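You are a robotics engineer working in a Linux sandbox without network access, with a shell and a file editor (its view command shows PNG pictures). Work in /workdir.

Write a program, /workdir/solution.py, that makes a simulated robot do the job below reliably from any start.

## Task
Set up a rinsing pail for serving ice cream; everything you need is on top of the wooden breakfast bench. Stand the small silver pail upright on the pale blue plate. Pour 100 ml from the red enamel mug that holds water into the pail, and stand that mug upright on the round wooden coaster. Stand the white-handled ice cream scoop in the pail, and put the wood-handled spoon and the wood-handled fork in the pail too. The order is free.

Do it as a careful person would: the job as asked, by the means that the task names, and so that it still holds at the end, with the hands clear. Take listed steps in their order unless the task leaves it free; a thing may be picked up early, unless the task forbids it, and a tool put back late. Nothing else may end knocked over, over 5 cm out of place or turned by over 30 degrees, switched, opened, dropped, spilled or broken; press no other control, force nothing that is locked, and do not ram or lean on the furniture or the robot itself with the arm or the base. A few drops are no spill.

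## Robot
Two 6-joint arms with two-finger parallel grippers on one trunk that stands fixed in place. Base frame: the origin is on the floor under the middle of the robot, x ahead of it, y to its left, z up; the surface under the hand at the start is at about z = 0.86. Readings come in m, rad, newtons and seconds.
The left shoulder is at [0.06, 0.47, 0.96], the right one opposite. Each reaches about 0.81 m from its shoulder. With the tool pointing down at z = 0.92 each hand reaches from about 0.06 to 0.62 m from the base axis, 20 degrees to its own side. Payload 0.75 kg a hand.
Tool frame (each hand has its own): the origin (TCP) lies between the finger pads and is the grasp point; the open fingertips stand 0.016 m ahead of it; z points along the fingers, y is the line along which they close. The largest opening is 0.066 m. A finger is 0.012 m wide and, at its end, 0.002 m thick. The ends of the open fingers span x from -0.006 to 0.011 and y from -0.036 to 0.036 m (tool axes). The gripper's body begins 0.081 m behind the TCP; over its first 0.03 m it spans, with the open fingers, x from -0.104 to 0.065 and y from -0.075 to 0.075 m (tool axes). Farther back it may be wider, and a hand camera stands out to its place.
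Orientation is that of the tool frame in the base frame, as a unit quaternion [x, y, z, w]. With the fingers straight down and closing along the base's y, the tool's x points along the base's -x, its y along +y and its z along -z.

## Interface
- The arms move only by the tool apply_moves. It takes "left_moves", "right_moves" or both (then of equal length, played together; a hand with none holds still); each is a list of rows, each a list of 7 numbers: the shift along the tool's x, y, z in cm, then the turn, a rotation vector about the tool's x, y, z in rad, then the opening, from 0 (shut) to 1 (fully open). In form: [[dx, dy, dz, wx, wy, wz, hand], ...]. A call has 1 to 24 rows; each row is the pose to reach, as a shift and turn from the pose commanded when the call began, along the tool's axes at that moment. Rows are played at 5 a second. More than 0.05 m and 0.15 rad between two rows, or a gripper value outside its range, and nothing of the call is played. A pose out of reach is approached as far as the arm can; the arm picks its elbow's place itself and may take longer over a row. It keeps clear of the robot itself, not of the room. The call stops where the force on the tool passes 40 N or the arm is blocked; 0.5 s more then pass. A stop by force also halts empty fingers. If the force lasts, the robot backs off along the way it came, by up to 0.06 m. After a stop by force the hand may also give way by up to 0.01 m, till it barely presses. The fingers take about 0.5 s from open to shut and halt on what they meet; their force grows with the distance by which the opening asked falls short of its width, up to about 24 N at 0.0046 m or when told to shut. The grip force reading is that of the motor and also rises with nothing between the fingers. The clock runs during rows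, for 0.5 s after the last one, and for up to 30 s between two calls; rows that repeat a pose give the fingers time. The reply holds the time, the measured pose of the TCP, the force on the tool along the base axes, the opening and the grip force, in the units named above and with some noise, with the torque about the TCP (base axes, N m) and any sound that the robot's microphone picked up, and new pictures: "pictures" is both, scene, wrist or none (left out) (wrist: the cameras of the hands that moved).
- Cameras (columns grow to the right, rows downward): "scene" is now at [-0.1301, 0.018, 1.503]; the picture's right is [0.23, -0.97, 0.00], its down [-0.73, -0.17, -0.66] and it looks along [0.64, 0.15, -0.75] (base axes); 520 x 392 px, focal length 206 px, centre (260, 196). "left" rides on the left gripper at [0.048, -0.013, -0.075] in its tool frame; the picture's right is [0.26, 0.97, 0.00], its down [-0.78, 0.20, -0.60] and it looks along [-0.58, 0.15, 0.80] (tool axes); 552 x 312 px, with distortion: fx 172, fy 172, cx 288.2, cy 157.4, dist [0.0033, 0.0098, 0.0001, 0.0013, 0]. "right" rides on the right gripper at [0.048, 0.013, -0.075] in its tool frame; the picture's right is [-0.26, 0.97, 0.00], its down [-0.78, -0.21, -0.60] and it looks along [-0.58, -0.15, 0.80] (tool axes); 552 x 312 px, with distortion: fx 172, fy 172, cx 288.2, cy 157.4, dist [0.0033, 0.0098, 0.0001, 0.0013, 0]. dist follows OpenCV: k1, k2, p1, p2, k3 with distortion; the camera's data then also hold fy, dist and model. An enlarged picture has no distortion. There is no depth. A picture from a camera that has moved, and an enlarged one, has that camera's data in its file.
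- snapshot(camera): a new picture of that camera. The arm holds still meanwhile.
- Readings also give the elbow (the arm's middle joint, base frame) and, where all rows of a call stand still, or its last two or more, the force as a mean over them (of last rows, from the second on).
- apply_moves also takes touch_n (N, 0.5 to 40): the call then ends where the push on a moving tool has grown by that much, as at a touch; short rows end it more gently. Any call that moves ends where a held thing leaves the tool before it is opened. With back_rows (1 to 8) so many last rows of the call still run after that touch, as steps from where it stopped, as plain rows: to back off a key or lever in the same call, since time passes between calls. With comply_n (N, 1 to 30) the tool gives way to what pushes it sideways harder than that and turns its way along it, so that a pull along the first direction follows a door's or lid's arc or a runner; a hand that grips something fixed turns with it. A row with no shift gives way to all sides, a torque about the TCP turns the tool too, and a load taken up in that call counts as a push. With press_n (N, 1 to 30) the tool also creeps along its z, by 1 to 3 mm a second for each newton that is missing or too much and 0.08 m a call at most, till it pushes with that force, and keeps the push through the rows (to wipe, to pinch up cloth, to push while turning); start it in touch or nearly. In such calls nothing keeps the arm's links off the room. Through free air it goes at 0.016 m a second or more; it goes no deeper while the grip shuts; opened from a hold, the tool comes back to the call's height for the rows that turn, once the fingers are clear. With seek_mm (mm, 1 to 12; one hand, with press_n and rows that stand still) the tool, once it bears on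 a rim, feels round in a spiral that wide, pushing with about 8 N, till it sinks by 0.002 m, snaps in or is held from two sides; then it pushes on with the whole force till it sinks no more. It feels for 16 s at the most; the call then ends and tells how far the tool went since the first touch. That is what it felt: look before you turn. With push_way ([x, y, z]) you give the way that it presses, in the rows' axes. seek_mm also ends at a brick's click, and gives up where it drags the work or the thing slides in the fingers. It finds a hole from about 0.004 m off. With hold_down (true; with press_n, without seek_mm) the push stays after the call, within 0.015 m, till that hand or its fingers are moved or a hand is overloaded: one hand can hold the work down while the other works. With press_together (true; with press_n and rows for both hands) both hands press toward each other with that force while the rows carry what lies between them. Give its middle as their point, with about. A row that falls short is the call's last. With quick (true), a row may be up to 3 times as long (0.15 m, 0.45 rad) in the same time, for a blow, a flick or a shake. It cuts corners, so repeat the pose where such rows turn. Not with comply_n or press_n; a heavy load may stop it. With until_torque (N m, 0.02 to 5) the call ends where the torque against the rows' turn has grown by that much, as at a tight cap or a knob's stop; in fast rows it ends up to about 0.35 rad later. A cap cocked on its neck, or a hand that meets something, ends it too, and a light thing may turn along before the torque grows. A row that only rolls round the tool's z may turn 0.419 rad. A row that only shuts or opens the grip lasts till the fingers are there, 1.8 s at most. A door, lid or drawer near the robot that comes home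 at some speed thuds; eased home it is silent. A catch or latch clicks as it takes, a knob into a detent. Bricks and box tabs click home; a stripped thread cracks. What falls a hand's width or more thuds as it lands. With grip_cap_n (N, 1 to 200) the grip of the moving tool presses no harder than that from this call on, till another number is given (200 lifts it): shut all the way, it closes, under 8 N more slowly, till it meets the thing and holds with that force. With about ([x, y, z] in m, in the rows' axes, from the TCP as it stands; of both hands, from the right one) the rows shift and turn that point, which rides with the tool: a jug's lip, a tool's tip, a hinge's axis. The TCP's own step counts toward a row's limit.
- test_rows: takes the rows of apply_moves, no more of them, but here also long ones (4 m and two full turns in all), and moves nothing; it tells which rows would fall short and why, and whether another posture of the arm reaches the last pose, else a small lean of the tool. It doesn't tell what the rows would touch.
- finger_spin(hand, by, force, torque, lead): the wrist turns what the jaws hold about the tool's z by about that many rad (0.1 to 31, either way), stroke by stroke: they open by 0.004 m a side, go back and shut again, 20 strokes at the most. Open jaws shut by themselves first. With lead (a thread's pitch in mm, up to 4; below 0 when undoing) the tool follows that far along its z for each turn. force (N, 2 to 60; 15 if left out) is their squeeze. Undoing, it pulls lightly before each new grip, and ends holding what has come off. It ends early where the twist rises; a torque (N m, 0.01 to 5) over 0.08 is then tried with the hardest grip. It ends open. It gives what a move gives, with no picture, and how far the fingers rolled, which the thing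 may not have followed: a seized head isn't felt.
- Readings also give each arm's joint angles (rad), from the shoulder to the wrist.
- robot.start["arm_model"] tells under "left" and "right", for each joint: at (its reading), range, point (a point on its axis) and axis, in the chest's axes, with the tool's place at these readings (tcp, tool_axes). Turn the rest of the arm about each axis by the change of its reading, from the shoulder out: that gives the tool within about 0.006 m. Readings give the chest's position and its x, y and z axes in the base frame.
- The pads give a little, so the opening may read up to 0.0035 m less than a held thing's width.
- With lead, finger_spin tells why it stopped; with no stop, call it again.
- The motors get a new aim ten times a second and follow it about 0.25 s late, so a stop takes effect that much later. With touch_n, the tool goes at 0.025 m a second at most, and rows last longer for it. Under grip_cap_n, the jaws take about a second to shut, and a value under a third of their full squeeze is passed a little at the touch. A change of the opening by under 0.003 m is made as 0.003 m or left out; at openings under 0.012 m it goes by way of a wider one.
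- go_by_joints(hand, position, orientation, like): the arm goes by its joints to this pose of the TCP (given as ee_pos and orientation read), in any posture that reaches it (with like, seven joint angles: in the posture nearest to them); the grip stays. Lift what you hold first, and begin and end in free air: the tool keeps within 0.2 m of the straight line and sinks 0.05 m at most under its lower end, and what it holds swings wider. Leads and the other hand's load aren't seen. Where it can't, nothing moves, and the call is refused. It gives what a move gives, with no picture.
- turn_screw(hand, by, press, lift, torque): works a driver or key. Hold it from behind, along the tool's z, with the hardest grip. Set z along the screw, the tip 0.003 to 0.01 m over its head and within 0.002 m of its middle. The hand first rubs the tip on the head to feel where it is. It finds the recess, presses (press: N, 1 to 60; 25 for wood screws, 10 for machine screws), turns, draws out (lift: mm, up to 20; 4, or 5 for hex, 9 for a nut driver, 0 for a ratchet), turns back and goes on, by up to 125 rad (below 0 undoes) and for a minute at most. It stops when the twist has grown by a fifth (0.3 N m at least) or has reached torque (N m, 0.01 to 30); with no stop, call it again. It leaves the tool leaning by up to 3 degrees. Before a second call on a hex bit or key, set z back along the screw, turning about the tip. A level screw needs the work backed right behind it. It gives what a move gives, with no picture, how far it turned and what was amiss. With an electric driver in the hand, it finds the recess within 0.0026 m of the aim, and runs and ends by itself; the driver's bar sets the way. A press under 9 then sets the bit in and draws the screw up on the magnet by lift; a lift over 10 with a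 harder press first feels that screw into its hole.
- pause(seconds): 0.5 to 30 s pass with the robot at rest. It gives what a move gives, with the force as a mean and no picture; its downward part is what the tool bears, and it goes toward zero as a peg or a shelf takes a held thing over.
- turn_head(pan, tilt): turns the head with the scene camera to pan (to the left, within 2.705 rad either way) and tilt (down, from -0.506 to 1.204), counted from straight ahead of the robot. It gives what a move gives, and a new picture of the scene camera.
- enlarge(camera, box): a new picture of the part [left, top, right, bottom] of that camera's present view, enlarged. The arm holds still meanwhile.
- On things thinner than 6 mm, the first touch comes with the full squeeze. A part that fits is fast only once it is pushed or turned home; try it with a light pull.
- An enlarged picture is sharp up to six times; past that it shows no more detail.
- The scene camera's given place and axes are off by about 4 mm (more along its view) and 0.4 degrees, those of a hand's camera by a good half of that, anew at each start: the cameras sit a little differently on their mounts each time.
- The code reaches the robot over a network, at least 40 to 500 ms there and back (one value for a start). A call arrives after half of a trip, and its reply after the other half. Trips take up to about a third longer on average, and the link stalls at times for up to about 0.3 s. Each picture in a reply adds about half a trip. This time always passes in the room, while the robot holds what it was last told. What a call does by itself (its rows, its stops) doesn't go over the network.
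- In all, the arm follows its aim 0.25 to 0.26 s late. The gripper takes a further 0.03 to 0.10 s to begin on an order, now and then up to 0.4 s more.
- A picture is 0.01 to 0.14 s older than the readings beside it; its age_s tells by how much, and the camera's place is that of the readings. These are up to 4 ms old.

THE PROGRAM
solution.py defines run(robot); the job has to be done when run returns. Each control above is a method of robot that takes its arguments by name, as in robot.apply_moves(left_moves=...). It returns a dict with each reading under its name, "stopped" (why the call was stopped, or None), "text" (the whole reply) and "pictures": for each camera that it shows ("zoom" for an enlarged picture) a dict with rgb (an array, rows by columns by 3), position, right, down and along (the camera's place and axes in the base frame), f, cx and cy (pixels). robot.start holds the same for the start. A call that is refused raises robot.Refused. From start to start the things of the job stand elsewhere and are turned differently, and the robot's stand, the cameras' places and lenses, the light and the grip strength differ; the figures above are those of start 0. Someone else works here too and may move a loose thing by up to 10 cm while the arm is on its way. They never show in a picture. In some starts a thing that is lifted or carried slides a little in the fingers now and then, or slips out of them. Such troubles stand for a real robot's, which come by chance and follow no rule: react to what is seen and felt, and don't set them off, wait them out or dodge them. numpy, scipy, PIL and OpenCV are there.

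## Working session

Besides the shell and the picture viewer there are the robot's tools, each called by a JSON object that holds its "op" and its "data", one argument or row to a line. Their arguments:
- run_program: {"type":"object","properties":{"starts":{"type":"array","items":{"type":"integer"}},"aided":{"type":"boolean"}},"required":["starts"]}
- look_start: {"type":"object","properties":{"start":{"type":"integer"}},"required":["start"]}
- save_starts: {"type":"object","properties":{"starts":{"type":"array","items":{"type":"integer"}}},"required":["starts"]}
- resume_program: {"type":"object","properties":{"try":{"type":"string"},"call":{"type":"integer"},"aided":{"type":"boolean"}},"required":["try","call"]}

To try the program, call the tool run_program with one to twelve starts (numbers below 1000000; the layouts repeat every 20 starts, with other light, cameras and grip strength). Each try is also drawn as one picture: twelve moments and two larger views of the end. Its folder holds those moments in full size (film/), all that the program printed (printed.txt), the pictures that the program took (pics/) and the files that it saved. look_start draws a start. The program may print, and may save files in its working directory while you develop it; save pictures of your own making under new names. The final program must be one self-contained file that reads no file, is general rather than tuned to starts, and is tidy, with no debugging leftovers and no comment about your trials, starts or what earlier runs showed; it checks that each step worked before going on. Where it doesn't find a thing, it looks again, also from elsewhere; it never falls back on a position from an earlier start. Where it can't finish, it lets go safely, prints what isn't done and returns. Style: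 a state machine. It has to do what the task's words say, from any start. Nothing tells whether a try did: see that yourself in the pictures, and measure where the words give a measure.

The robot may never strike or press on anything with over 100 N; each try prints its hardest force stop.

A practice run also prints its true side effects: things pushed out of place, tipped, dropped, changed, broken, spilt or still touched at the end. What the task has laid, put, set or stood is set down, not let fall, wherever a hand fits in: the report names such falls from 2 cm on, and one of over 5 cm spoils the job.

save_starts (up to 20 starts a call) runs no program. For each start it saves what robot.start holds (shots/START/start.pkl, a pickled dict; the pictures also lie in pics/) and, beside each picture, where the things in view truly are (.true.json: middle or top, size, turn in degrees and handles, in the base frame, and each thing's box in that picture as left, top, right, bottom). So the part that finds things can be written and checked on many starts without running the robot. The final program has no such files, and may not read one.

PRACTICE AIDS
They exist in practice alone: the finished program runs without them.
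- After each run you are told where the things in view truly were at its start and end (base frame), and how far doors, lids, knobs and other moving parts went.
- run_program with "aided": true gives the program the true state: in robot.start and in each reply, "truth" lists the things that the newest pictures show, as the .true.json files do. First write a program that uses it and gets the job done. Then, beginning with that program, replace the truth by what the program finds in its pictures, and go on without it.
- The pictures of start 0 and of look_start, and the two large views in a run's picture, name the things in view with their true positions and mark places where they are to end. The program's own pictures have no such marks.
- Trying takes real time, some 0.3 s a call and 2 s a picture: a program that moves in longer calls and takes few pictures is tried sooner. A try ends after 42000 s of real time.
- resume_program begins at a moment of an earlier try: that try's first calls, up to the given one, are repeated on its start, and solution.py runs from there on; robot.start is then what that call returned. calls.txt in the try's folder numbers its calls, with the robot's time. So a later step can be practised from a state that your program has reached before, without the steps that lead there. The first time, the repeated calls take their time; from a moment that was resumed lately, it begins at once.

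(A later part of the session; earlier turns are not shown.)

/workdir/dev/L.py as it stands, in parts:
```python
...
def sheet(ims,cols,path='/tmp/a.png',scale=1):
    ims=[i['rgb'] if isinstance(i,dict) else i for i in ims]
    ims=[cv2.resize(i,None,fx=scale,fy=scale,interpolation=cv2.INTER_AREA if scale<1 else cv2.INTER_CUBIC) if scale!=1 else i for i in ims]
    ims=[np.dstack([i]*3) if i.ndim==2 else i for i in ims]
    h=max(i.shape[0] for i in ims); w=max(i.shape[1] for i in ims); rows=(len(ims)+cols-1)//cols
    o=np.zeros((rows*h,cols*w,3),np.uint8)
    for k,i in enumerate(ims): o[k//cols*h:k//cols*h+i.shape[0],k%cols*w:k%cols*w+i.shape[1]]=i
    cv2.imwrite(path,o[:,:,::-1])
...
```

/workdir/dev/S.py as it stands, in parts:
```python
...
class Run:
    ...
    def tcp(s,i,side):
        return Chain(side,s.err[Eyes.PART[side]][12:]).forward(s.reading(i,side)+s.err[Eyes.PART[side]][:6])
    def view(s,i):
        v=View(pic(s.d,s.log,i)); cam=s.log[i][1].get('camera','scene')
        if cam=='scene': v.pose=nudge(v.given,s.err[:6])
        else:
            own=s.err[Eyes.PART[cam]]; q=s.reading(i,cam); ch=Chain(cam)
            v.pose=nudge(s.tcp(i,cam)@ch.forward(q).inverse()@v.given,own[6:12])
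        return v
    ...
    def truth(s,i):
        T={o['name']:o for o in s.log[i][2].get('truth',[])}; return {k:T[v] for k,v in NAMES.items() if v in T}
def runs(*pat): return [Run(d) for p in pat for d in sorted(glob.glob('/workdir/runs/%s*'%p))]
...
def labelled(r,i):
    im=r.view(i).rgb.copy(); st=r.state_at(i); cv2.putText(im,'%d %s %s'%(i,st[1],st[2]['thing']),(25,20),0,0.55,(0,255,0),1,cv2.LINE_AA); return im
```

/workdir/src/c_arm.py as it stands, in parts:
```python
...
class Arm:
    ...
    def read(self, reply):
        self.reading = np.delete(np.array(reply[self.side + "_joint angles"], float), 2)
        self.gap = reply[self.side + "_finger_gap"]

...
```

{"op": "run_program", "data": {
  "starts": [0,1,2],
  "aided": true
}}

```text
start 0: the program ran to its end; ended at 464 s after 286 calls; force stops 0; side effects: none; picture: runs/017_start0/film.png
truly, at the start (base frame, m): ice pail middle [0.43, -0.03, 0.91], turned 90.0 degrees; dessert plate middle [0.39, 0.15, 0.866], turned 90.0 degrees; enamel camping mug middle [0.422, 0.351, 0.897], turned 81.0 degrees; birch coaster middle [0.424, 0.48, 0.864], turned 97.0 degrees; ice cream scoop middle [0.29, 0.451, 0.873], turned -113.0 degrees; wood-handled spoon middle [0.294, -0.073, 0.864], turned 62.0 degrees; wood-handled fork middle [0.33, -0.209, 0.864], turned 77.0 degrees; enamel water jug middle [0.573, -0.43, 0.945], turned -150.0 degrees; halved orange middle [0.558, 0.205, 0.892], turned 170.0 degrees; halved orange middle [0.558, 0.295, 0.892], turned -150.0 degrees; batter jug middle [0.583, -0.668, 0.92], turned -110.0 degrees; stoneware mug middle [0.561, 0.025, 0.905], turned -120.0 degrees; ground coffee jar middle [0.57, -0.23, 0.903], turned -90.0 degrees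; small cutting board middle [0.6, 0.25, 0.867], turned 90.0 degrees
truly, at the end (base frame, m): ice pail middle [0.406, 0.152, 0.923], turned 76.0 degrees; dessert plate middle [0.39, 0.15, 0.866], turned 90.0 degrees; enamel camping mug middle [0.435, 0.47, 0.906], turned -48.0 degrees; birch coaster middle [0.424, 0.48, 0.864], turned 97.0 degrees; ice cream scoop middle [0.428, 0.152, 0.946], turned 168.0 degrees; wood-handled spoon middle [0.41, 0.132, 0.937], turned 147.0 degrees; wood-handled fork middle [0.417, 0.135, 0.962], turned -153.0 degrees
truly, parts that move: coffee brewer switch turns from 0 (shut) to 50 (open) degrees: -0 at the start, -0 to -0 on the way, -0 at the end; breakfast bench third top drawer slides from 0 (shut) to 710 (open) mm: 0 at the start, 0 to 0 on the way, 0 at the end
plan pail 1.289306210023398 None
   seen 0.62 [0.1357 0.    ]
   seen 0.92 [0.0005 0.    ]
landed True [ 0.0021 -0.0004  0.0009]
plan mug 1.2541740976392608 127.43173773464984
   seen 0.59 [0.004 0.   ]
   seen 0.82 [0.0034 0.    ]
tilt [210.      40.2391  74.8281]
landed True [ 0.0017  0.0006 -0.0003]
not seen: coaster
plan scoop 2.3963382267734747 127.43173773464984
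   seen 0.79 [0.0021 0.0128]
   seen 0.63 [0.0019 0.0133]
lowered [-0.001  -0.001  -0.0024]
not seen: coaster
plan spoon 2.44167843083674 127.43173773464984
   seen 0.49 [0.0058 0.0084]
   seen 0.79 [0.0003 0.0025]
landed True [ 0.002  -0.0006  0.    ]
lowered [-0.0004  0.0012 -0.0017]
not seen: coaster
plan fork 3.102337294960905 127.43173773464984
   seen 0.47 [0.0584 0.127 ]
   seen 0.82 [0.0581 0.114 ]
setback in approach fork 230 moved
not seen: coaster
plan fork 3.1044326112742233 127.43173773464984
   seen 0.53 [0.0027 0.0253]
   seen 0.81 [0.0006 0.0056]
landed True [-0.0004 -0.0004 -0.0014]
lowered [-0.0056  0.0033  0.0015]
not seen: coaster

start 1: the program ran to its end; ended at 538 s after 300 calls; force stops 0; side effects: none; picture: runs/017_start1/film.png
truly, at the start (base frame, m): ice pail middle [0.43, -0.03, 0.91], turned 90.0 degrees; dessert plate middle [0.39, 0.15, 0.866], turned 90.0 degrees; enamel camping mug middle [0.432, 0.324, 0.897], turned 81.0 degrees; birch coaster middle [0.406, 0.467, 0.864], turned 92.0 degrees; ice cream scoop middle [0.277, 0.41, 0.873], turned 85.0 degrees; wood-handled spoon middle [0.305, -0.223, 0.864], turned -106.0 degrees; wood-handled fork middle [0.336, -0.095, 0.864], turned 90.0 degrees; enamel water jug middle [0.573, -0.43, 0.945], turned -150.0 degrees; halved orange middle [0.558, 0.205, 0.892], turned 170.0 degrees; halved orange middle [0.558, 0.295, 0.892], turned -150.0 degrees; batter jug middle [0.583, -0.668, 0.92], turned -110.0 degrees; stoneware mug middle [0.561, 0.025, 0.905], turned -120.0 degrees; ground coffee jar middle [0.57, -0.23, 0.903], turned -90.0 degrees
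truly, at the end (base frame, m): ice pail middle [0.394, 0.163, 0.923], turned 82.0 degrees; dessert plate middle [0.388, 0.159, 0.866], turned 87.0 degrees; enamel camping mug middle [0.397, 0.448, 0.906], turned -119.0 degrees; birch coaster middle [0.406, 0.467, 0.864], turned 92.0 degrees; ice cream scoop middle [0.413, 0.152, 0.947], turned 131.0 degrees; wood-handled spoon middle [0.37, 0.165, 0.935], turned -137.0 degrees; wood-handled fork middle [0.406, 0.111, 0.972], turned 99.0 degrees
truly, parts that move: breakfast bench third top drawer slides from 0 (shut) to 710 (open) mm: 0 at the start, 0 to 0 on the way, 0 at the end; coffee mill crank turns from 0 (shut) to 360 (open) degrees: 0 at the start, 0 to 0 on the way, 0 at the end; waffle iron lid turns from 0 (shut) to 100 (open) degrees: -0 at the start, -0 to -0 on the way, -0 at the end
plan pail 1.2952127944844671 None
   seen 0.58 [0.1435 0.    ]
   seen 0.90 [0.0002 0.    ]
setback in carry pail 67 stopped in row 10 (left hand): the held thing left the tool; the commanded pose is now the measured one
plan pail 1.2892757549618152 None
   seen 0.57 [0.0022 0.    ]
   seen 0.96 [0.0004 0.    ]
landed True [ 0.002  -0.0003  0.0001]
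plan mug 1.2529668672720127 134.48621330909037
   seen 0.76 [0.0047 0.    ]
   seen 0.88 [0.003 0.   ]
tilt [60.     38.2485 72.0534]
landed True [0.0027 0.0002 0.    ]
not seen: coaster
plan scoop 1.9615815356742405 134.48621330909037
   seen 0.76 [0.0027 0.0065]
   seen 0.56 [0.0019 0.0111]
lowered [ 0.0002  0.     -0.0017]
not seen: coaster
plan spoon 2.3710112400990697 134.48621330909037
   seen 0.70 [0.0007 0.0041]
   seen 0.55 [0.0032 0.0065]
landed True [ 0.0002  0.0025 -0.0003]
lowered [ 0.001  -0.      0.0076]
not seen: coaster
plan fork 4.423450507923442 134.48621330909037
   seen 0.68 [0.0009 0.0095]
   seen 0.87 [0.0022 0.013 ]
landed True [ 0.0007 -0.     -0.0012]
lowered [ 0.0053 -0.0054  0.0111]
not seen: coaster

start 2: the program ran to its end; ended at 541 s after 304 calls; force stops 0; side effects: none; picture: runs/017_start2/film.png
truly, at the start (base frame, m): ice pail middle [0.43, 0.02, 0.91], turned 90.0 degrees; dessert plate middle [0.39, 0.2, 0.866], turned 90.0 degrees; enamel camping mug middle [0.4, 0.394, 0.897], turned 102.0 degrees; birch coaster middle [0.368, 0.621, 0.864], turned 27.0 degrees; ice cream scoop middle [0.271, 0.45, 0.873], turned 95.0 degrees; wood-handled spoon middle [0.322, -0.143, 0.864], turned 83.0 degrees; wood-handled fork middle [0.336, -0.045, 0.864], turned 90.0 degrees; enamel water jug middle [0.573, -0.38, 0.945], turned -150.0 degrees; halved orange middle [0.558, 0.345, 0.892], turned -150.0 degrees; halved orange middle [0.558, 0.255, 0.892], turned 170.0 degrees; batter jug middle [0.583, -0.618, 0.92], turned -110.0 degrees; walnut middle [0.538, 0.482, 0.881], turned 130.0 degrees; walnut middle [0.568, 0.466, 0.881], turned -20.0 degrees; walnut middle [0.566, 0.501, 0.881], turned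 80.0 degrees; small cutting board middle [0.6, 0.3, 0.867], turned 90.0 degrees; walnut middle [0.599, 0.483, 0.881], turned -170.0 degrees
truly, at the end (base frame, m): ice pail middle [0.387, 0.194, 0.923], turned 116.0 degrees; dessert plate middle [0.39, 0.2, 0.866], turned 90.0 degrees; enamel camping mug middle [0.356, 0.635, 0.906], turned 136.0 degrees; birch coaster middle [0.368, 0.621, 0.864], turned 27.0 degrees; ice cream scoop middle [0.408, 0.185, 0.946], turned 133.0 degrees; wood-handled spoon middle [0.38, 0.175, 0.937], turned 117.0 degrees; wood-handled fork middle [0.397, 0.165, 0.947], turned 172.0 degrees
truly, parts that move: waffle iron lid turns from 0 (shut) to 100 (open) degrees: -0 at the start, -0 to -0 on the way, -0 at the end; breakfast bench third top drawer slides from 0 (shut) to 710 (open) mm: 0 at the start, 0 to 0 on the way, 0 at the end; coffee brewer switch turns from 0 (shut) to 50 (open) degrees: -0 at the start, -0 to -0 on the way, -0 at the end; coffee mill crank turns from 0 (shut) to 360 (open) degrees: 0 at the start, 0 to 0 on the way, 0 at the end
plan pail 1.2790696086994182 None
   seen 0.83 [0.0009 0.    ]
   seen 0.65 [0.0079 0.    ]
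landed True [ 0.0009 -0.0017  0.0006]
plan mug 1.2994695119592339 132.9880751614912
   seen 0.43 [0.0024 2.9671]
   seen 0.83 [0.0019 0.    ]
tilt [210.      38.6823  72.6237]
landed True [0.0011 0.0011 0.0009]
not seen: coaster
plan scoop 2.012500158831357 132.9880751614912
   seen 0.76 [0.0022 0.0014]
   seen 0.58 [0.0003 0.007 ]
lowered [ 0.0008  0.0009 -0.0024]
not seen: coaster
plan spoon 2.5868408768276803 132.9880751614912
   seen 0.49 [0.0029 0.0062]
   seen 0.77 [0.0009 0.001 ]
landed True [ 0.0006 -0.     -0.0021]
setback in take spoon 200 missed
not seen: coaster
plan spoon 2.6406145375525485 132.9880751614912
   seen 0.00 None
   seen 0.79 [0.0025 0.0229]
landed True [ 0.0014  0.0007 -0.0012]
lowered [ 0.0008 -0.0003  0.0002]
not seen: coaster
plan fork 3.4531525877278186 132.9880751614912
   seen 0.72 [0.0025 0.0008]
   seen 0.67 [0.0001 0.0001]
landed True [ 0.      0.0008 -0.0019]
lowered [-0.0004  0.0006 -0.0016]
not seen: coaster
```

```bash
cd /workdir
ls runs/017_start0 runs/017_start0/film
```

```text
runs/017_start0:
calls.txt
film
film.png
log.pkl
pics
printed.txt
solution.py

runs/017_start0/film:
00_0s.png
01_22s.png
02_46s.png
03_79s.png
04_104s.png
05_130s.png
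06_153s.png
07_191s.png
08_243s.png
09_305s.png
10_386s.png
11_464s.png
```

View /workdir/runs/017_start1/film.png

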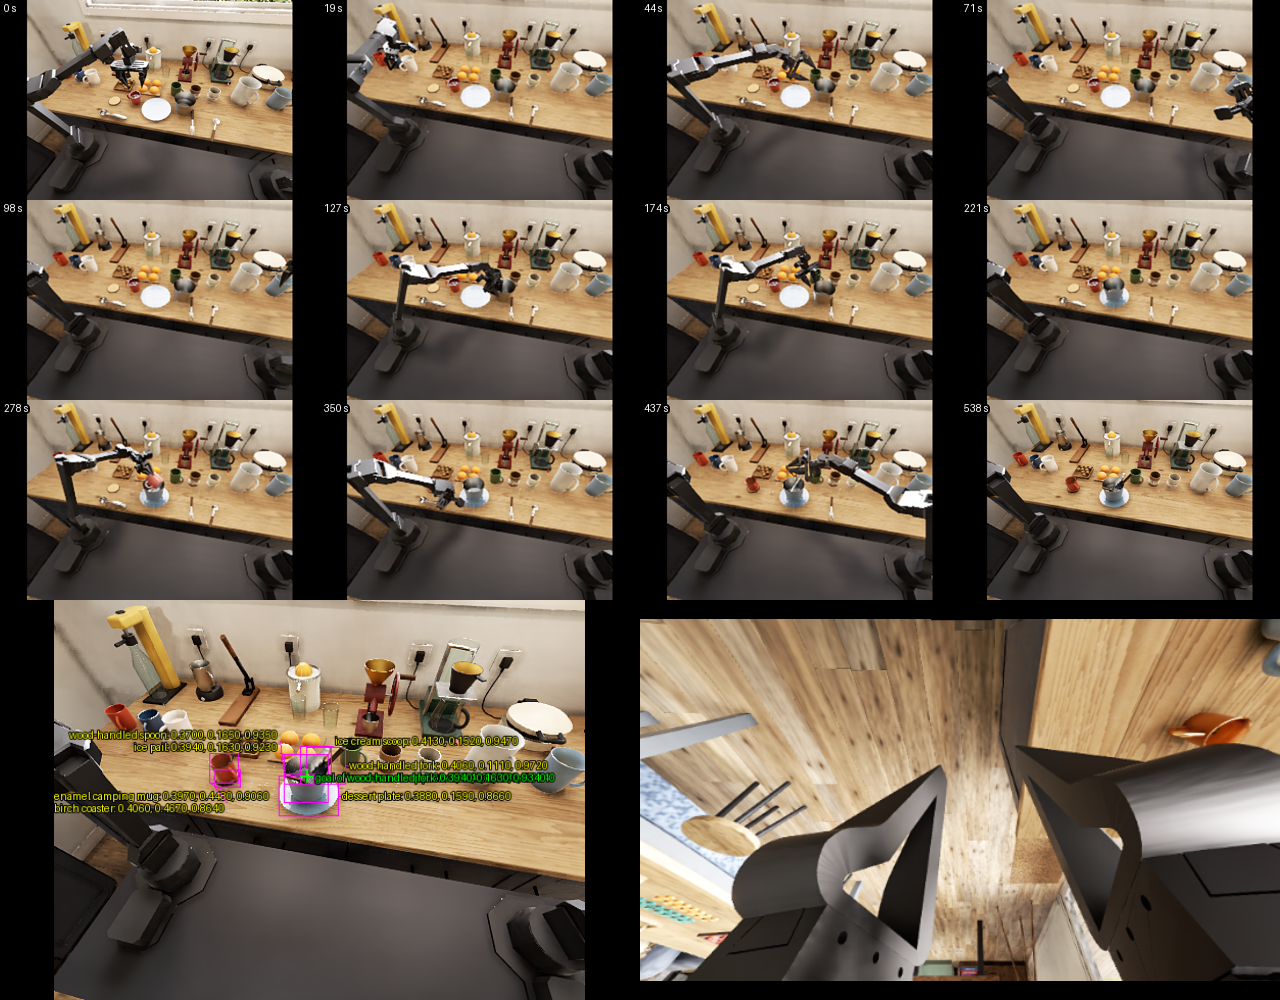

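```bash
cd /workdir && cat > dev/trace.py <<'E'
# usage: trace.py RUNPAT [from to] : prints calls and changes of the true poses
exec(open('/workdir/dev/S.py').read())
a,b=(int(sys.argv[2]),int(sys.argv[3])) if len(sys.argv)>2 else (1,10**6)
for r in runs(sys.argv[1]):
    last={}
    for i,(n,k,d) in enumerate(r.log):
        ch=[]
        for name,t in r.truth(i).items():
            key=(t['centre'],t['yaw'],t['tilt'],t['foot_top_z'][0])
            if last.get(name)!=key: ch.append('%s %s y%d t%d f%.3f'%((name,)+key)); last[name]=key
        if a<=i<=b and (ch or len(sys.argv)>2):
            st=r.state_at(i); side=st[2]['arm'] or 'left'
            print(i,'%.1f'%d.get('time_s',0),n[:8],st[1],r.tcp(i,side).p.round(3),d.get(side+'_finger_gap',''),d.get(side+'_force',''),(d.get('stopped') or '')[:70],'|',' ; '.join(ch))
E
python3 dev/trace.py 017_start1 55 80; python3 dev/trace.py 017_start2 186 205
```

```text
55 124.4 apply_mo take [0.384 0.015 0.981] 0.036 [2.3, -1.2, 6.6]  | 
56 126.6 apply_mo take [ 0.381 -0.007  0.945] 0.036 [-13.1, 15.3, -1.1]  | 
57 128.0 pause take [ 0.381 -0.007  0.945] 0.036 [-12.3, 15.2, -0.6]  | 
58 0.0 snapshot take [ 0.381 -0.007  0.945]    | 
59 129.9 apply_mo take [ 0.382 -0.008  0.946] 0.013 [-4.9, 6.8, 1.5]  | 
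60 131.6 apply_mo take [ 0.381 -0.009  0.946] 0.0043 [-4.5, 6.1, 1.6]  | pail [0.434, -0.026, 0.911] y96 t1 f0.860
61 133.4 apply_mo take [ 0.38  -0.009  0.973] 0.0022 [3.8, -2.5, -3.4]  | pail [0.434, -0.027, 0.911] y103 t1 f0.859
62 134.8 pause take [ 0.38  -0.009  0.973] 0.0022 [2.5, -2.2, -3.5]  | 
63 0.0 snapshot take [ 0.38  -0.009  0.973]    | 
64 0.0 enlarge take [ 0.38  -0.009  0.973]    | 
65 137.3 apply_mo bear [ 0.38  -0.008  0.982] 0.0022 [0.3, 0.1, -10.5]  | pail [0.43, -0.025, 0.915] y103 t6 f0.856
66 140.5 apply_mo bear [0.361 0.11  0.988] 0.0 [-7.4, 5.7, -3.0] stopped in row 10 (left hand): the held thing left the tool; the comma | pail [0.411, -0.03, 0.91] y92 t0 f0.860 ; plate [0.388, 0.159, 0.866] y87 t0 f0.860
67 141.8 pause recover [0.361 0.11  0.988] 0.0 [-7.0, 5.1, -1.7]  | 
68 0.0 snapshot recover [0.361 0.11  0.988]    | 
69 0.0 enlarge recover [0.361 0.11  0.988]    | 
70 144.3 apply_mo recover [0.361 0.11  0.988] 0.036 [-7.6, 6.5, -3.6]  | 
71 146.6 apply_mo withdraw [0.369 0.134 1.04 ] 0.036 [-0.5, -1.3, -8.2]  | 
72 150.7 apply_mo travel [0.437 0.511 1.117] 0.036 [1.1, -0.6, -8.1]  | 
73 154.7 apply_mo travel [0.141 0.735 1.196] 0.036 [1.5, 0.7, -7.8]  | 
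74 155.8 go_by_jo travel [0.121 0.739 1.196] 0.036 [-0.7, -6.1, -5.2]  | 
75 0.0 enlarge travel [0.121 0.739 1.196]    | 
76 0.0 enlarge inspect [0.121 0.739 1.196]    | 
77 0.0 enlarge inspect [0.121 0.739 1.196]    | 
78 0.0 enlarge inspect [0.121 0.739 1.196]    | 
79 0.0 enlarge inspect [0.121 0.739 1.196]    | 
80 165.2 apply_mo travel [0.499 0.496 1.102] 0.036 [-17.4, -2.1, -8.0]  | 
186 0.0 snapshot travel [ 0.378 -0.156  0.942]    | 
187 0.0 enlarge travel [ 0.378 -0.156  0.942]    | 
188 345.4 apply_mo take [ 0.379 -0.156  0.92 ] 0.0381 [3.0, 1.7, 5.5]  | spoon [0.334, -0.199, 0.865] y79 t0 f0.860
189 347.4 apply_mo take [ 0.379 -0.155  0.883] 0.0381 [2.0, 1.8, 5.9]  | spoon [0.336, -0.208, 0.865] y79 t0 f0.860
190 348.8 apply_mo take [ 0.381 -0.157  0.879] 0.0381 [2.9, 2.0, 5.8]  | 
191 350.2 apply_mo take [ 0.379 -0.156  0.876] 0.0381 [3.1, 0.9, 6.6]  | 
192 351.6 apply_mo take [ 0.379 -0.156  0.876] 0.0381 [-7.2, -5.0, 8.1]  | 
193 353.1 apply_mo take [ 0.379 -0.156  0.876] 0.0386 [-1.4, -0.7, 14.0]  | 
194 354.7 apply_mo take [ 0.38  -0.156  0.876] 0.0389 [6.5, 3.8, 22.4]  | 
195 355.7 apply_mo take [ 0.38  -0.156  0.876] 0.0383 [0.6, 0.5, 13.6]  | 
196 357.0 pause take [ 0.38  -0.156  0.876] 0.0383 [0.2, -0.2, 13.9]  | 
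197 0.0 snapshot take [ 0.38  -0.156  0.876]    | 
198 358.9 apply_mo take [ 0.379 -0.157  0.876] 0.0248 [-1.7, -2.2, 10.8]  | 
199 360.5 apply_mo take [ 0.379 -0.157  0.876] 0.0 [-1.2, -1.0, 8.8]  | 
200 361.8 pause recover [ 0.379 -0.157  0.876] 0.0 [-1.0, -1.4, 9.8]  | 
201 0.0 snapshot recover [ 0.379 -0.157  0.876]    | 
202 0.0 enlarge recover [ 0.379 -0.157  0.876]    | 
203 364.6 apply_mo recover [ 0.379 -0.157  0.876] 0.0381 [-8.1, -7.1, -2.2]  | 
204 366.8 apply_mo withdraw [ 0.393 -0.159  0.925] 0.0381 [0.5, 1.3, -9.3]  | 
205 370.9 apply_mo travel [ 0.456 -0.533  1.067] 0.0381 [10.8, -1.4, -0.8]  | 
```

```bash
cd /workdir && cat > /tmp/t.py <<'E'
exec(open('/workdir/dev/S.py').read())
ims=[]
for r in runs('017'):
    P=[i for i in r.pics() if r.state_at(i)[2]['thing'] in('scoop','spoon','fork') and r.log[i][1].get('camera')=='scene' and r.state_at(i)[1] in('travel','carry','withdraw') and r.view(i).f>1200]
    ims+=[labelled(r,i) for i in P[-4:]]+[np.zeros((5,5,3),np.uint8)]*(4-len(P[-4:]))
sheet(ims,4,scale=0.9)
E
python3 /tmp/t.py
```

```text
(no output)
```

View /tmp/a.png

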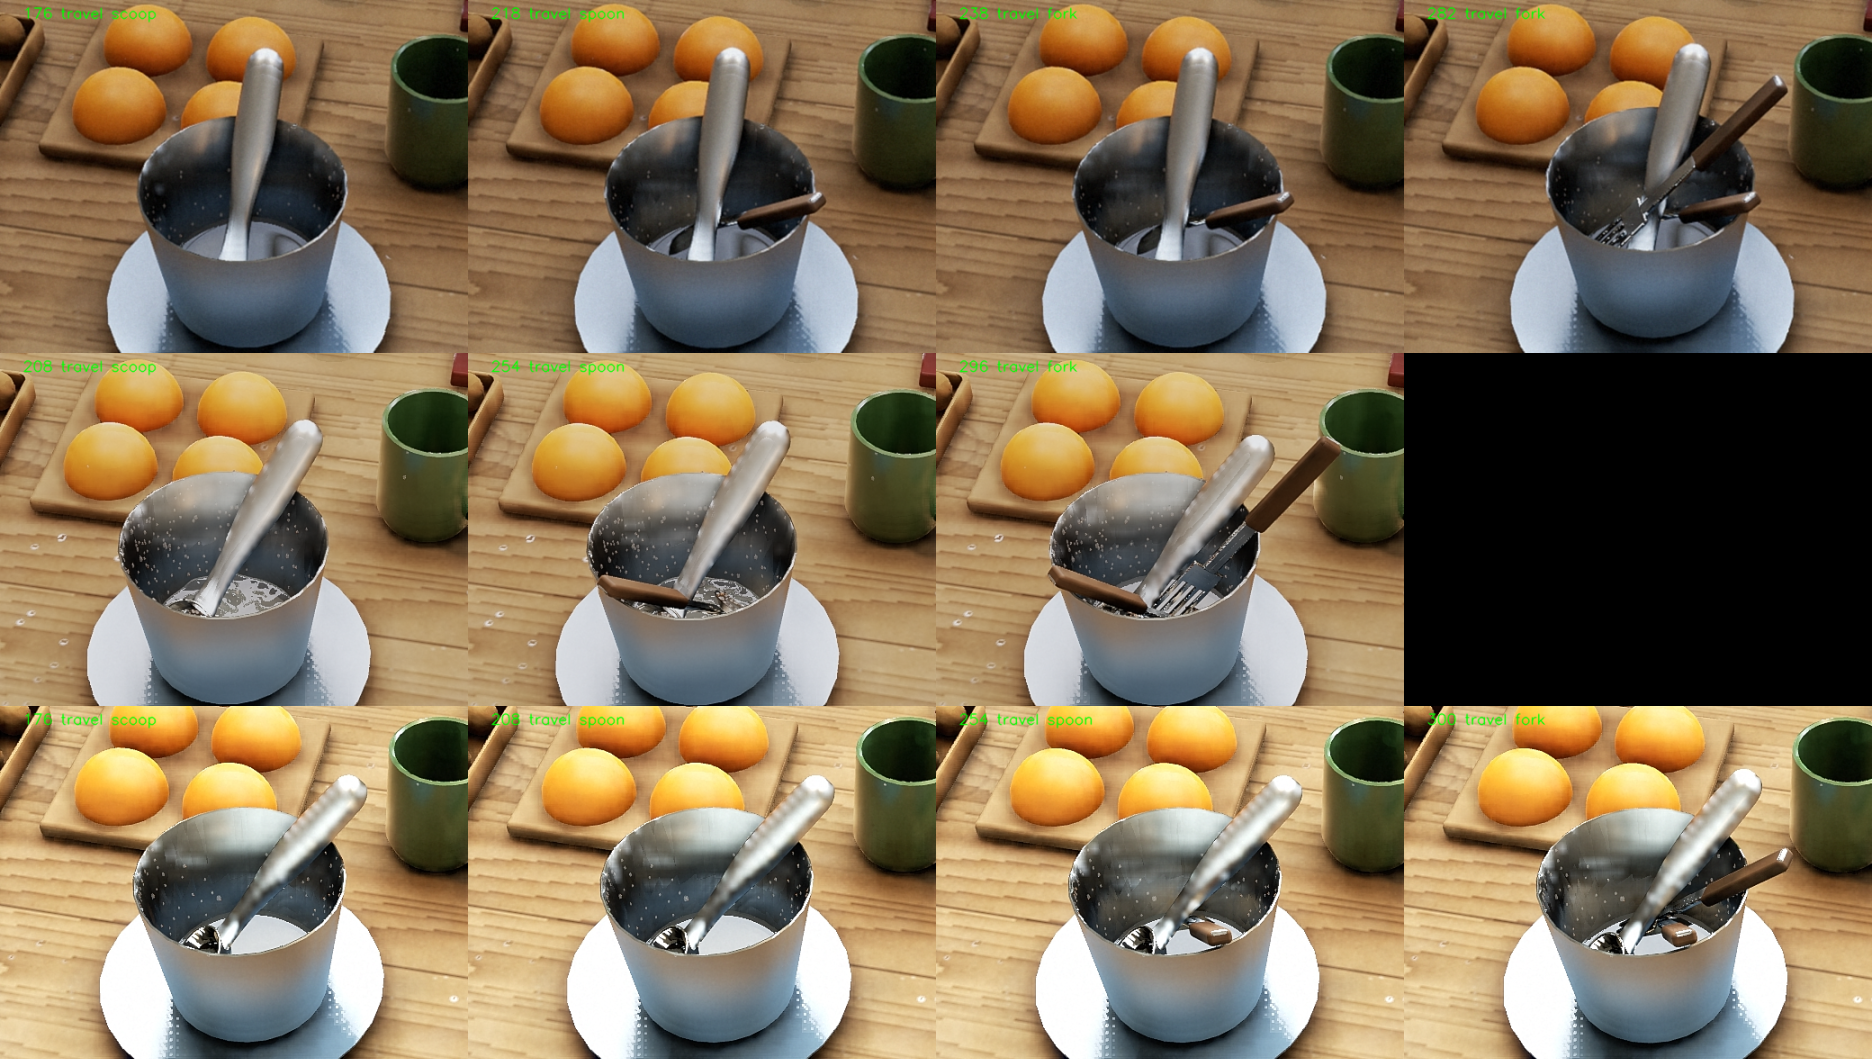

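{"op": "run_program", "data": {
  "starts": [3,4,5,6,7,8,9],
  "aided": true
}}

```text
start 3: the program ran to its end; ended at 428 s after 223 calls; force stops 0; side effects: none; picture: runs/018_start3/film.png
truly, at the start (base frame, m): ice pail middle [0.43, -0.08, 0.91], turned 90.0 degrees; dessert plate middle [0.39, 0.1, 0.866], turned 90.0 degrees; enamel camping mug middle [0.43, 0.298, 0.897], turned 90.0 degrees; birch coaster middle [0.434, 0.498, 0.864], turned -70.0 degrees; ice cream scoop middle [0.298, 0.314, 0.873], turned 108.0 degrees; wood-handled spoon middle [0.301, -0.308, 0.864], turned 154.0 degrees; wood-handled fork middle [0.336, -0.145, 0.864], turned 90.0 degrees; halved orange middle [0.558, 0.245, 0.892], turned -150.0 degrees; halved orange middle [0.558, 0.155, 0.892], turned 170.0 degrees; stoneware mug middle [0.561, -0.025, 0.905], turned -120.0 degrees; coffee bean jar middle [0.57, -0.15, 0.903], turned -90.0 degrees; walnut middle [0.538, 0.382, 0.881], turned 130.0 degrees; walnut middle [0.568, 0.366, 0.881], turned -20.0 degrees; small cutting board middle [0.6, 0.2, 0.867], turned 90.0 degrees; walnut middle [0.566, 0.401, 0.881], turned 80.0 degrees; ground coffee jar middle [0.57, -0.28, 0.903], turned -90.0 degrees
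truly, at the end (base frame, m): ice pail middle [0.385, 0.101, 0.923], turned 123.0 degrees; dessert plate middle [0.39, 0.1, 0.866], turned 90.0 degrees; enamel camping mug middle [0.428, 0.514, 0.906], turned 120.0 degrees; birch coaster middle [0.434, 0.498, 0.864], turned -70.0 degrees; ice cream scoop middle [0.364, 0.093, 0.946], turned 30.0 degrees; wood-handled spoon middle [0.385, 0.079, 0.938], turned -149.0 degrees; wood-handled fork middle [0.336, -0.145, 0.864], turned 90.0 degrees
truly, parts that move: coffee brewer switch turns from 0 (shut) to 50 (open) degrees: -0 at the start, -0 to -0 on the way, -0 at the end; waffle iron switch turns from 0 (shut) to 50 (open) degrees: -0 at the start, -0 to -0 on the way, -0 at the end; breakfast bench third top drawer slides from 0 (shut) to 710 (open) mm: 0 at the start, 0 to 0 on the way, 0 at the end
plan pail 1.2931563099829644 None
   seen 0.65 [0.0011 0.    ]
   seen 0.81 [0.0019 0.    ]
landed True [0.0002 0.0007 0.0006]
plan mug 1.2769134842076668 131.35285677028233
   seen 0.74 [0.0027 0.0873]
   seen 0.76 [0.0028 0.    ]
tilt [210.      39.1487  73.2562]
landed True [ 0.0025 -0.      0.0003]
not seen: coaster
plan scoop 2.2425238069095195 131.35285677028233
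   seen 0.71 [0.0023 0.0004]
   seen 0.64 [0.0002 0.0038]
lowered [-0.0007  0.0001 -0.0028]
not seen: coaster
plan spoon 2.429160466211857 131.35285677028233
   seen 0.70 [0.0016 0.002 ]
   seen 0.80 [0.0007 0.0043]
landed True [ 0.0025 -0.001  -0.0015]
lowered [-0.0011  0.0016 -0.0019]
not seen: coaster
plan fork inf 131.35285677028233
Traceback (most recent call last):
  File "solution.py", line 1260, in run
    try: main(rec)
         ~~~~^^^^^
  File "solution.py", line 1276, in main
    try: job.run()
         ~~~~~~~^^
  File "solution.py", line 1069, in run
    state = state()
  File "solution.py", line 1271, in g
    return f(*a,**k)
  File "solution.py", line 1136, in approach
    arm.opening = thing.opening / arm.MAX_GAP
                                  ^^^^^^^^^^^
AttributeError: 'NoneType' object has no attribute 'MAX_GAP'

start 4: the program ran to its end; ended at 502 s after 298 calls; force stops 0; side effects: none; picture: runs/018_start4/film.png
truly, at the start (base frame, m): ice pail middle [0.38, 0.02, 0.91], turned 90.0 degrees; dessert plate middle [0.34, 0.2, 0.866], turned 90.0 degrees; enamel camping mug middle [0.368, 0.408, 0.897], turned -64.0 degrees; birch coaster middle [0.361, 0.622, 0.864], turned 75.0 degrees; ice cream scoop middle [0.255, 0.466, 0.873], turned -86.0 degrees; wood-handled spoon middle [0.218, 0.002, 0.864], turned 2.0 degrees; wood-handled fork middle [0.271, -0.147, 0.864], turned -82.0 degrees; enamel water jug middle [0.523, -0.38, 0.945], turned -150.0 degrees; batter jug middle [0.533, -0.618, 0.92], turned -110.0 degrees; walnut middle [0.488, 0.482, 0.881], turned 130.0 degrees; halved orange middle [0.508, 0.345, 0.892], turned -150.0 degrees; walnut middle [0.518, 0.466, 0.881], turned -20.0 degrees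; walnut middle [0.516, 0.501, 0.881], turned 80.0 degrees; walnut middle [0.549, 0.483, 0.881], turned -170.0 degrees; halved orange middle [0.508, 0.255, 0.892], turned 170.0 degrees; walnut middle [0.548, 0.518, 0.881], turned -70.0 degrees
truly, at the end (base frame, m): ice pail middle [0.341, 0.195, 0.923], turned 125.0 degrees; dessert plate middle [0.34, 0.2, 0.866], turned 90.0 degrees; enamel camping mug middle [0.366, 0.609, 0.906], turned -75.0 degrees; birch coaster middle [0.361, 0.622, 0.864], turned 74.0 degrees; ice cream scoop middle [0.362, 0.2, 0.945], turned -160.0 degrees; wood-handled spoon middle [0.328, 0.207, 0.933], turned -99.0 degrees; wood-handled fork middle [0.368, 0.05, 0.864], turned -79.0 degrees
truly, parts that move: breakfast bench third top drawer slides from 0 (shut) to 710 (open) mm: 0 at the start, 0 to 0 on the way, 0 at the end; waffle iron switch turns from 0 (shut) to 50 (open) degrees: -0 at the start, -0 to -0 on the way, -0 at the end; waffle iron lid turns from 0 (shut) to 100 (open) degrees: -0 at the start, -0 to -0 on the way, -0 at the end; coffee mill crank turns from 0 (shut) to 360 (open) degrees: 0 at the start, 0 to 0 on the way, 0 at the end
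plan pail 1.2739107935229022 None
   seen 0.74 [0.0016 0.    ]
   seen 0.61 [0.0005 0.    ]
landed True [ 0.002  -0.0012  0.0215]
plan mug 1.2839831593347655 128.3411772287825
   seen 0.48 [0.0023 0.5236]
   seen 0.92 [0.0036 0.    ]
tilt [195.      39.99    74.4568]
landed True [0.0014 0.0024 0.0076]
not seen: coaster
plan scoop 2.177271641153282 128.3411772287825
   seen 0.57 [0.0064 0.0073]
   seen 0.52 [0.0012 0.0073]
setback in carry scoop 162 stopped in row 1 (left hand): the held thing left the tool; the commanded pose is now the measured one
not seen: coaster
plan scoop 2.2176320568971164 128.3411772287825
   seen 0.59 [0.0042 0.0135]
   seen 0.52 [0.0018 0.0086]
lowered [-0.     -0.0012  0.0034]
not seen: coaster
plan spoon 2.751697627560657 128.3411772287825
   seen 0.19 [0.0511 0.1798]
   seen 0.82 [0.0001 0.0002]
landed True [ 0.0014  0.0007 -0.0008]
lowered [0.     0.0009 0.0105]
not seen: coaster
plan fork 3.997769145463238 128.3411772287825
   seen 0.53 [0.0018 0.0109]
   seen 0.43 [0.0015 0.0549]
landed True [ 0.0005  0.0007 -0.0008]
lowered [-0.0008 -0.0009  0.0343]
not seen: coaster

start 5: the program ran to its end; ended at 291 s after 147 calls; force stops 0; side effects: none; picture: runs/018_start5/film.png
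truly, at the start (base frame, m): ice pail middle [0.43, -0.03, 0.91], turned 90.0 degrees; dessert plate middle [0.39, 0.15, 0.866], turned 90.0 degrees; enamel camping mug middle [0.446, 0.354, 0.897], turned 88.0 degrees; birch coaster middle [0.42, 0.568, 0.864], turned -40.0 degrees; ice cream scoop middle [0.287, 0.386, 0.873], turned 88.0 degrees; wood-handled spoon middle [0.287, -0.254, 0.864], turned 45.0 degrees; wood-handled fork middle [0.345, -0.147, 0.864], turned -86.0 degrees; enamel water jug middle [0.573, -0.43, 0.945], turned -150.0 degrees; halved orange middle [0.558, 0.205, 0.892], turned 170.0 degrees; halved orange middle [0.558, 0.295, 0.892], turned -150.0 degrees; batter jug middle [0.583, -0.668, 0.92], turned -110.0 degrees; stoneware mug middle [0.561, 0.025, 0.905], turned -120.0 degrees; small cutting board middle [0.6, 0.25, 0.867], turned 90.0 degrees; walnut middle [0.538, 0.432, 0.881], turned 130.0 degrees; ground coffee jar middle [0.57, -0.23, 0.903], turned -90.0 degrees
truly, at the end (base frame, m): ice pail middle [0.397, 0.152, 0.923], turned 82.0 degrees; dessert plate middle [0.39, 0.15, 0.866], turned 90.0 degrees; enamel camping mug middle [0.406, 0.565, 0.906], turned -164.0 degrees; birch coaster middle [0.42, 0.568, 0.864], turned -40.0 degrees; ice cream scoop middle [0.287, 0.386, 0.873], turned 88.0 degrees; wood-handled spoon middle [0.287, -0.254, 0.864], turned 45.0 degrees; wood-handled fork middle [0.345, -0.147, 0.864], turned -86.0 degrees
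plan pail 1.2910250744756346 None
   seen 0.55 [0.147 0.   ]
   seen 0.96 [0.0005 0.    ]
landed True [ 0.0015 -0.0007 -0.0001]
plan mug 1.2852818409112894 118.28225891047008
   seen 0.67 [0.0041 0.    ]
   seen 0.85 [0.0024 0.0873]
tilt [60.     42.635  78.8496]
landed True [0.0029 0.0008 0.    ]
not seen: coaster
plan mug inf None
Traceback (most recent call last):
  File "solution.py", line 1260, in run
    try: main(rec)
         ~~~~^^^^^
  File "solution.py", line 1276, in main
    try: job.run()
         ~~~~~~~^^
  File "solution.py", line 1069, in run
    state = state()
  File "solution.py", line 1271, in g
    return f(*a,**k)
  File "solution.py", line 1136, in approach
    arm.opening = thing.opening / arm.MAX_GAP
                                  ^^^^^^^^^^^
AttributeError: 'NoneType' object has no attribute 'MAX_GAP'

start 6: the program ran to its end; ended at 313 s after 182 calls; force stops 0; side effects: none; picture: runs/018_start6/film.png
truly, at the start (base frame, m): ice pail middle [0.38, -0.03, 0.91], turned 90.0 degrees; dessert plate middle [0.34, 0.15, 0.866], turned 90.0 degrees; enamel camping mug middle [0.38, 0.348, 0.897], turned 90.0 degrees; birch coaster middle [0.366, 0.56, 0.864], turned 135.0 degrees; ice cream scoop middle [0.226, 0.415, 0.873], turned 77.0 degrees; wood-handled spoon middle [0.244, -0.21, 0.864], turned -71.0 degrees; wood-handled fork middle [0.286, -0.095, 0.864], turned 90.0 degrees; enamel water jug middle [0.523, -0.43, 0.945], turned -150.0 degrees; halved orange middle [0.508, 0.295, 0.892], turned -150.0 degrees; halved orange middle [0.508, 0.205, 0.892], turned 170.0 degrees; walnut middle [0.488, 0.432, 0.881], turned 130.0 degrees; walnut middle [0.518, 0.416, 0.881], turned -20.0 degrees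; batter jug middle [0.533, -0.668, 0.92], turned -110.0 degrees; walnut middle [0.516, 0.451, 0.881], turned 80.0 degrees; small cutting board middle [0.55, 0.25, 0.867], turned 90.0 degrees; walnut middle [0.549, 0.433, 0.881], turned -170.0 degrees
truly, at the end (base frame, m): ice pail middle [0.346, 0.151, 0.923], turned 81.0 degrees; dessert plate middle [0.34, 0.15, 0.866], turned 90.0 degrees; enamel camping mug middle [0.347, 0.548, 0.906], turned -135.0 degrees; birch coaster middle [0.366, 0.56, 0.864], turned 135.0 degrees; ice cream scoop middle [0.374, 0.145, 0.947], turned 140.0 degrees; wood-handled spoon middle [0.244, -0.21, 0.864], turned -71.0 degrees; wood-handled fork middle [0.286, -0.095, 0.864], turned 90.0 degrees
truly, parts that move: coffee mill crank turns from 0 (shut) to 360 (open) degrees: 0 at the start, 0 to 0 on the way, 0 at the end
plan pail 1.283726299323612 None
   seen 0.62 [0.003 0.   ]
   seen 0.93 [0.0015 0.    ]
landed True [ 0.0004 -0.0002 -0.0004]
plan mug 1.2983318360883116 123.45620829030042
   seen 0.74 [0.0036 0.    ]
   seen 0.86 [0.0032 0.    ]
tilt [60.     41.3054 76.5067]
landed True [ 0.0018  0.0005 -0.    ]
not seen: coaster
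not seen: mug
plan scoop 1.9678682227629762 123.45620829030042
   seen 0.60 [0.0026 0.0065]
   seen 0.41 [0.0025 0.0002]
lowered [ 0.0024  0.002  -0.0013]
not seen: coaster
plan mug inf None
Traceback (most recent call last):
  File "solution.py", line 1260, in run
    try: main(rec)
         ~~~~^^^^^
  File "solution.py", line 1276, in main
    try: job.run()
         ~~~~~~~^^
  File "solution.py", line 1069, in run
    state = state()
  File "solution.py", line 1271, in g
    return f(*a,**k)
  File "solution.py", line 1136, in approach
    arm.opening = thing.opening / arm.MAX_GAP
                                  ^^^^^^^^^^^
AttributeError: 'NoneType' object has no attribute 'MAX_GAP'

start 7: the program ran to its end; ended at 422 s after 288 calls; force stops 0; side effects: none; picture: runs/018_start7/film.png
truly, at the start (base frame, m): ice pail middle [0.38, -0.03, 0.91], turned 90.0 degrees; dessert plate middle [0.34, 0.15, 0.866], turned 90.0 degrees; enamel camping mug middle [0.379, 0.352, 0.897], turned -65.0 degrees; birch coaster middle [0.315, 0.54, 0.864], turned 115.0 degrees; ice cream scoop middle [0.26, 0.36, 0.873], turned 90.0 degrees; wood-handled spoon middle [0.236, -0.215, 0.864], turned -139.0 degrees; wood-handled fork middle [0.286, -0.095, 0.864], turned 90.0 degrees; enamel water jug middle [0.523, -0.43, 0.945], turned -150.0 degrees; halved orange middle [0.508, 0.295, 0.892], turned -150.0 degrees; halved orange middle [0.508, 0.205, 0.892], turned 170.0 degrees; walnut middle [0.488, 0.432, 0.881], turned 130.0 degrees; walnut middle [0.518, 0.416, 0.881], turned -20.0 degrees; walnut middle [0.516, 0.451, 0.881], turned 80.0 degrees; batter jug middle [0.533, -0.668, 0.92], turned -110.0 degrees; small cutting board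 middle [0.55, 0.25, 0.867], turned 90.0 degrees; walnut middle [0.549, 0.433, 0.881], turned -170.0 degrees
truly, at the end (base frame, m): ice pail middle [0.345, 0.151, 0.923], turned 82.0 degrees; dessert plate middle [0.34, 0.15, 0.866], turned 90.0 degrees; enamel camping mug middle [0.324, 0.531, 0.906], turned -52.0 degrees; birch coaster middle [0.315, 0.54, 0.864], turned 115.0 degrees; ice cream scoop middle [0.324, 0.138, 0.946], turned 55.0 degrees; wood-handled spoon middle [0.342, 0.129, 0.938], turned -154.0 degrees; wood-handled fork middle [0.369, 0.128, 0.948], turned -127.0 degrees
truly, parts that move: waffle iron switch turns from 0 (shut) to 50 (open) degrees: -0 at the start, -0 to -0 on the way, -0 at the end; breakfast bench third top drawer slides from 0 (shut) to 710 (open) mm: 0 at the start, 0 to 0 on the way, 0 at the end; waffle iron lid turns from 0 (shut) to 100 (open) degrees: -0 at the start, -0 to -0 on the way, -0 at the end
plan pail 1.2838176893989282 None
   seen 0.58 [0.1321 0.    ]
   seen 0.96 [0.0006 0.    ]
landed True [ 0.0009 -0.0001  0.0003]
plan mug 1.2812840516137225 120.08280738564385
   seen 0.71 [0.0031 0.    ]
   seen 0.85 [0.0019 0.    ]
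tilt [195.      42.1796  78.0113]
landed True [ 0.0017 -0.0001 -0.0002]
not seen: coaster
plan scoop 2.2176924850324466 120.08280738564385
   seen 0.75 [0.0044 0.0142]
   seen 0.68 [0.0037 0.0097]
lowered [ 0.0015  0.0018 -0.0022]
not seen: coaster
plan spoon 2.508118538469756 120.08280738564385
   seen 0.72 [0.0034 0.0192]
   seen 0.23 [0.0522 3.1375]
landed True [ 0.0003  0.0025 -0.0028]
lowered [ 0.001   0.0001 -0.0006]
not seen: coaster
plan fork 4.000096410194549 120.08280738564385
   seen 0.59 [0.0733 0.1328]
   seen 0.82 [0.0725 0.1133]
setback in approach fork 231 moved
not seen: coaster
plan fork 3.9386689040693863 120.08280738564385
   seen 0.59 [0.0029 0.0295]
   seen 0.81 [0.0005 0.0044]
landed True [ 0.0019  0.0005 -0.0009]
lowered [-0.0002  0.0002  0.0018]
not seen: coaster

start 8: the program ran to its end; ended at 340 s after 224 calls; force stops 0; side effects: none; picture: runs/018_start8/film.png
truly, at the start (base frame, m): ice pail middle [0.48, 0.02, 0.91], turned 90.0 degrees; dessert plate middle [0.44, 0.2, 0.866], turned 90.0 degrees; enamel camping mug middle [0.48, 0.398, 0.897], turned 90.0 degrees; birch coaster middle [0.396, 0.575, 0.864], turned 107.0 degrees; ice cream scoop middle [0.36, 0.41, 0.873], turned 90.0 degrees; wood-handled spoon middle [0.343, -0.149, 0.864], turned 122.0 degrees; wood-handled fork middle [0.386, -0.045, 0.864], turned 90.0 degrees; halved orange middle [0.608, 0.255, 0.892], turned 170.0 degrees; enamel water jug middle [0.623, -0.38, 0.945], turned -150.0 degrees; halved orange middle [0.608, 0.345, 0.892], turned -150.0 degrees; batter jug middle [0.633, -0.618, 0.92], turned -110.0 degrees; walnut middle [0.588, 0.482, 0.881], turned 130.0 degrees; stoneware mug middle [0.611, 0.075, 0.905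], turned -120.0 degrees
truly, at the end (base frame, m): ice pail middle [0.437, 0.196, 0.923], turned 116.0 degrees; dessert plate middle [0.44, 0.2, 0.866], turned 90.0 degrees; enamel camping mug middle [0.39, 0.591, 0.906], turned 120.0 degrees; birch coaster middle [0.396, 0.575, 0.864], turned 107.0 degrees; ice cream scoop middle [0.424, 0.177, 0.946], turned 75.0 degrees; wood-handled spoon middle [0.459, 0.17, 0.946], turned -142.0 degrees; wood-handled fork middle [0.385, -0.045, 0.864], turned 90.0 degrees
truly, parts that move: breakfast bench second top drawer slides from 0 (shut) to 710 (open) mm: 0 at the start, 0 to 0 on the way, 0 at the end; coffee brewer switch turns from 0 (shut) to 50 (open) degrees: -0 at the start, -0 to -0 on the way, -0 at the end; breakfast bench third top drawer slides from 0 (shut) to 710 (open) mm: 0 at the start, 0 to 0 on the way, 0 at the end
plan pail 1.2858903755317976 None
   seen 0.69 [0.0023 0.    ]
   seen 0.75 [0.0754 0.    ]
landed True [ 0.0012 -0.0012  0.0007]
plan mug 1.2713992064087793 133.87970724673485
   seen 0.50 [0.0022 2.3562]
   seen 0.89 [0.0023 0.    ]
tilt [210.      38.4243  72.2834]
landed True [0.0025 0.0011 0.0001]
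not seen: coaster
plan scoop 2.1672551742703554 133.87970724673485
   seen 0.81 [0.0031 0.0113]
   seen 0.65 [0.0021 0.0131]
lowered [ 0.0019  0.0013 -0.0002]
not seen: coaster
plan spoon 4.004872076837951 133.87970724673485
   seen 0.26 [0.1768 2.864 ]
   seen 0.83 [0.0003 0.006 ]
landed True [-0.0002  0.0003 -0.0004]
lowered [-0.0011  0.0011 -0.0006]
not seen: coaster
plan fork inf 133.87970724673485
Traceback (most recent call last):
  File "solution.py", line 1260, in run
    try: main(rec)
         ~~~~^^^^^
  File "solution.py", line 1276, in main
    try: job.run()
         ~~~~~~~^^
  File "solution.py", line 1069, in run
    state = state()
  File "solution.py", line 1271, in g
    return f(*a,**k)
  File "solution.py", line 1136, in approach
    arm.opening = thing.opening / arm.MAX_GAP
                                  ^^^^^^^^^^^
AttributeError: 'NoneType' object has no attribute 'MAX_GAP'

start 9: the program ran to its end; ended at 472 s after 283 calls; force stops 0; side effects: none; picture: runs/018_start9/film.png
truly, at the start (base frame, m): ice pail middle [0.38, 0.02, 0.91], turned 90.0 degrees; dessert plate middle [0.34, 0.2, 0.866], turned 90.0 degrees; enamel camping mug middle [0.35, 0.363, 0.897], turned -176.0 degrees; birch coaster middle [0.38, 0.492, 0.864], turned 90.0 degrees; ice cream scoop middle [0.277, 0.529, 0.873], turned -78.0 degrees; wood-handled spoon middle [0.243, 0.048, 0.864], turned -92.0 degrees; wood-handled fork middle [0.283, -0.111, 0.864], turned 115.0 degrees; enamel water jug middle [0.523, -0.38, 0.945], turned -150.0 degrees; halved orange middle [0.508, 0.345, 0.892], turned -150.0 degrees; halved orange middle [0.508, 0.255, 0.892], turned 170.0 degrees; batter jug middle [0.533, -0.618, 0.92], turned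 -110.0 degrees; walnut middle [0.488, 0.482, 0.881], turned 130.0 degrees; small cutting board middle [0.55, 0.3, 0.867], turned 90.0 degrees; walnut middle [0.518, 0.466, 0.881], turned -20.0 degrees; stoneware mug middle [0.511, 0.075, 0.905], turned -120.0 degrees; halved orange middle [0.593, 0.345, 0.892], turned 130.0 degrees
truly, at the end (base frame, m): ice pail middle [0.339, 0.196, 0.923], turned 115.0 degrees; dessert plate middle [0.34, 0.2, 0.866], turned 90.0 degrees; enamel camping mug middle [0.374, 0.507, 0.906], turned 105.0 degrees; birch coaster middle [0.38, 0.492, 0.864], turned 90.0 degrees; ice cream scoop middle [0.356, 0.223, 0.949], turned -161.0 degrees; wood-handled spoon middle [0.352, 0.177, 0.935], turned -3.0 degrees; wood-handled fork middle [0.275, 0.072, 0.864], turned 36.0 degrees
truly, parts that move: breakfast bench third top drawer slides from 0 (shut) to 710 (open) mm: 0 at the start, 0 to 0 on the way, 0 at the end; waffle iron lid turns from 0 (shut) to 100 (open) degrees: -0 at the start, -0 to -0 on the way, -0 at the end; coffee mill crank turns from 0 (shut) to 360 (open) degrees: 0 at the start, 0 to 0 on the way, 0 at the end
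plan pail 1.2726416496420687 None
   seen 0.81 [0.0016 0.    ]
   seen 0.53 [0.0014 0.    ]
landed True [ 0.0013 -0.0019  0.0001]
plan mug 1.3328558542471245 117.3618433350862
   seen 0.65 [0.0022 0.    ]
   seen 0.82 [0.0028 0.    ]
tilt [195.      42.865   79.2899]
landed True [0.0021 0.0005 0.0003]
not seen: coaster
plan scoop 2.0640966992370133 117.3618433350862
   seen 0.32 [0.2263 2.6313]
   seen 0.44 [0.0939 0.1645]
setback in approach scoop 151 moved
not seen: coaster
plan scoop 2.0692391522079046 117.3618433350862
   seen 0.78 [0.0008 0.0185]
   seen 0.50 [0.0017 0.0135]
lowered [-0.001  -0.0006 -0.0009]
not seen: coaster
plan spoon 2.1622747746261517 117.3618433350862
   seen 0.75 [0.0011 0.0044]
   seen 0.47 [0.0029 0.0178]
landed False [ 0.0006 -0.     -0.011 ]
lowered [ 0.0005 -0.0013  0.0003]
not seen: coaster
plan fork 3.4047272853347046 117.3618433350862
   seen 0.66 [0.0004 0.0035]
   seen 0.84 [0.0002 0.0009]
landed True [ 0.0017 -0.0003 -0.002 ]
lowered [-0.001   0.0007  0.0129]
not seen: coaster
```

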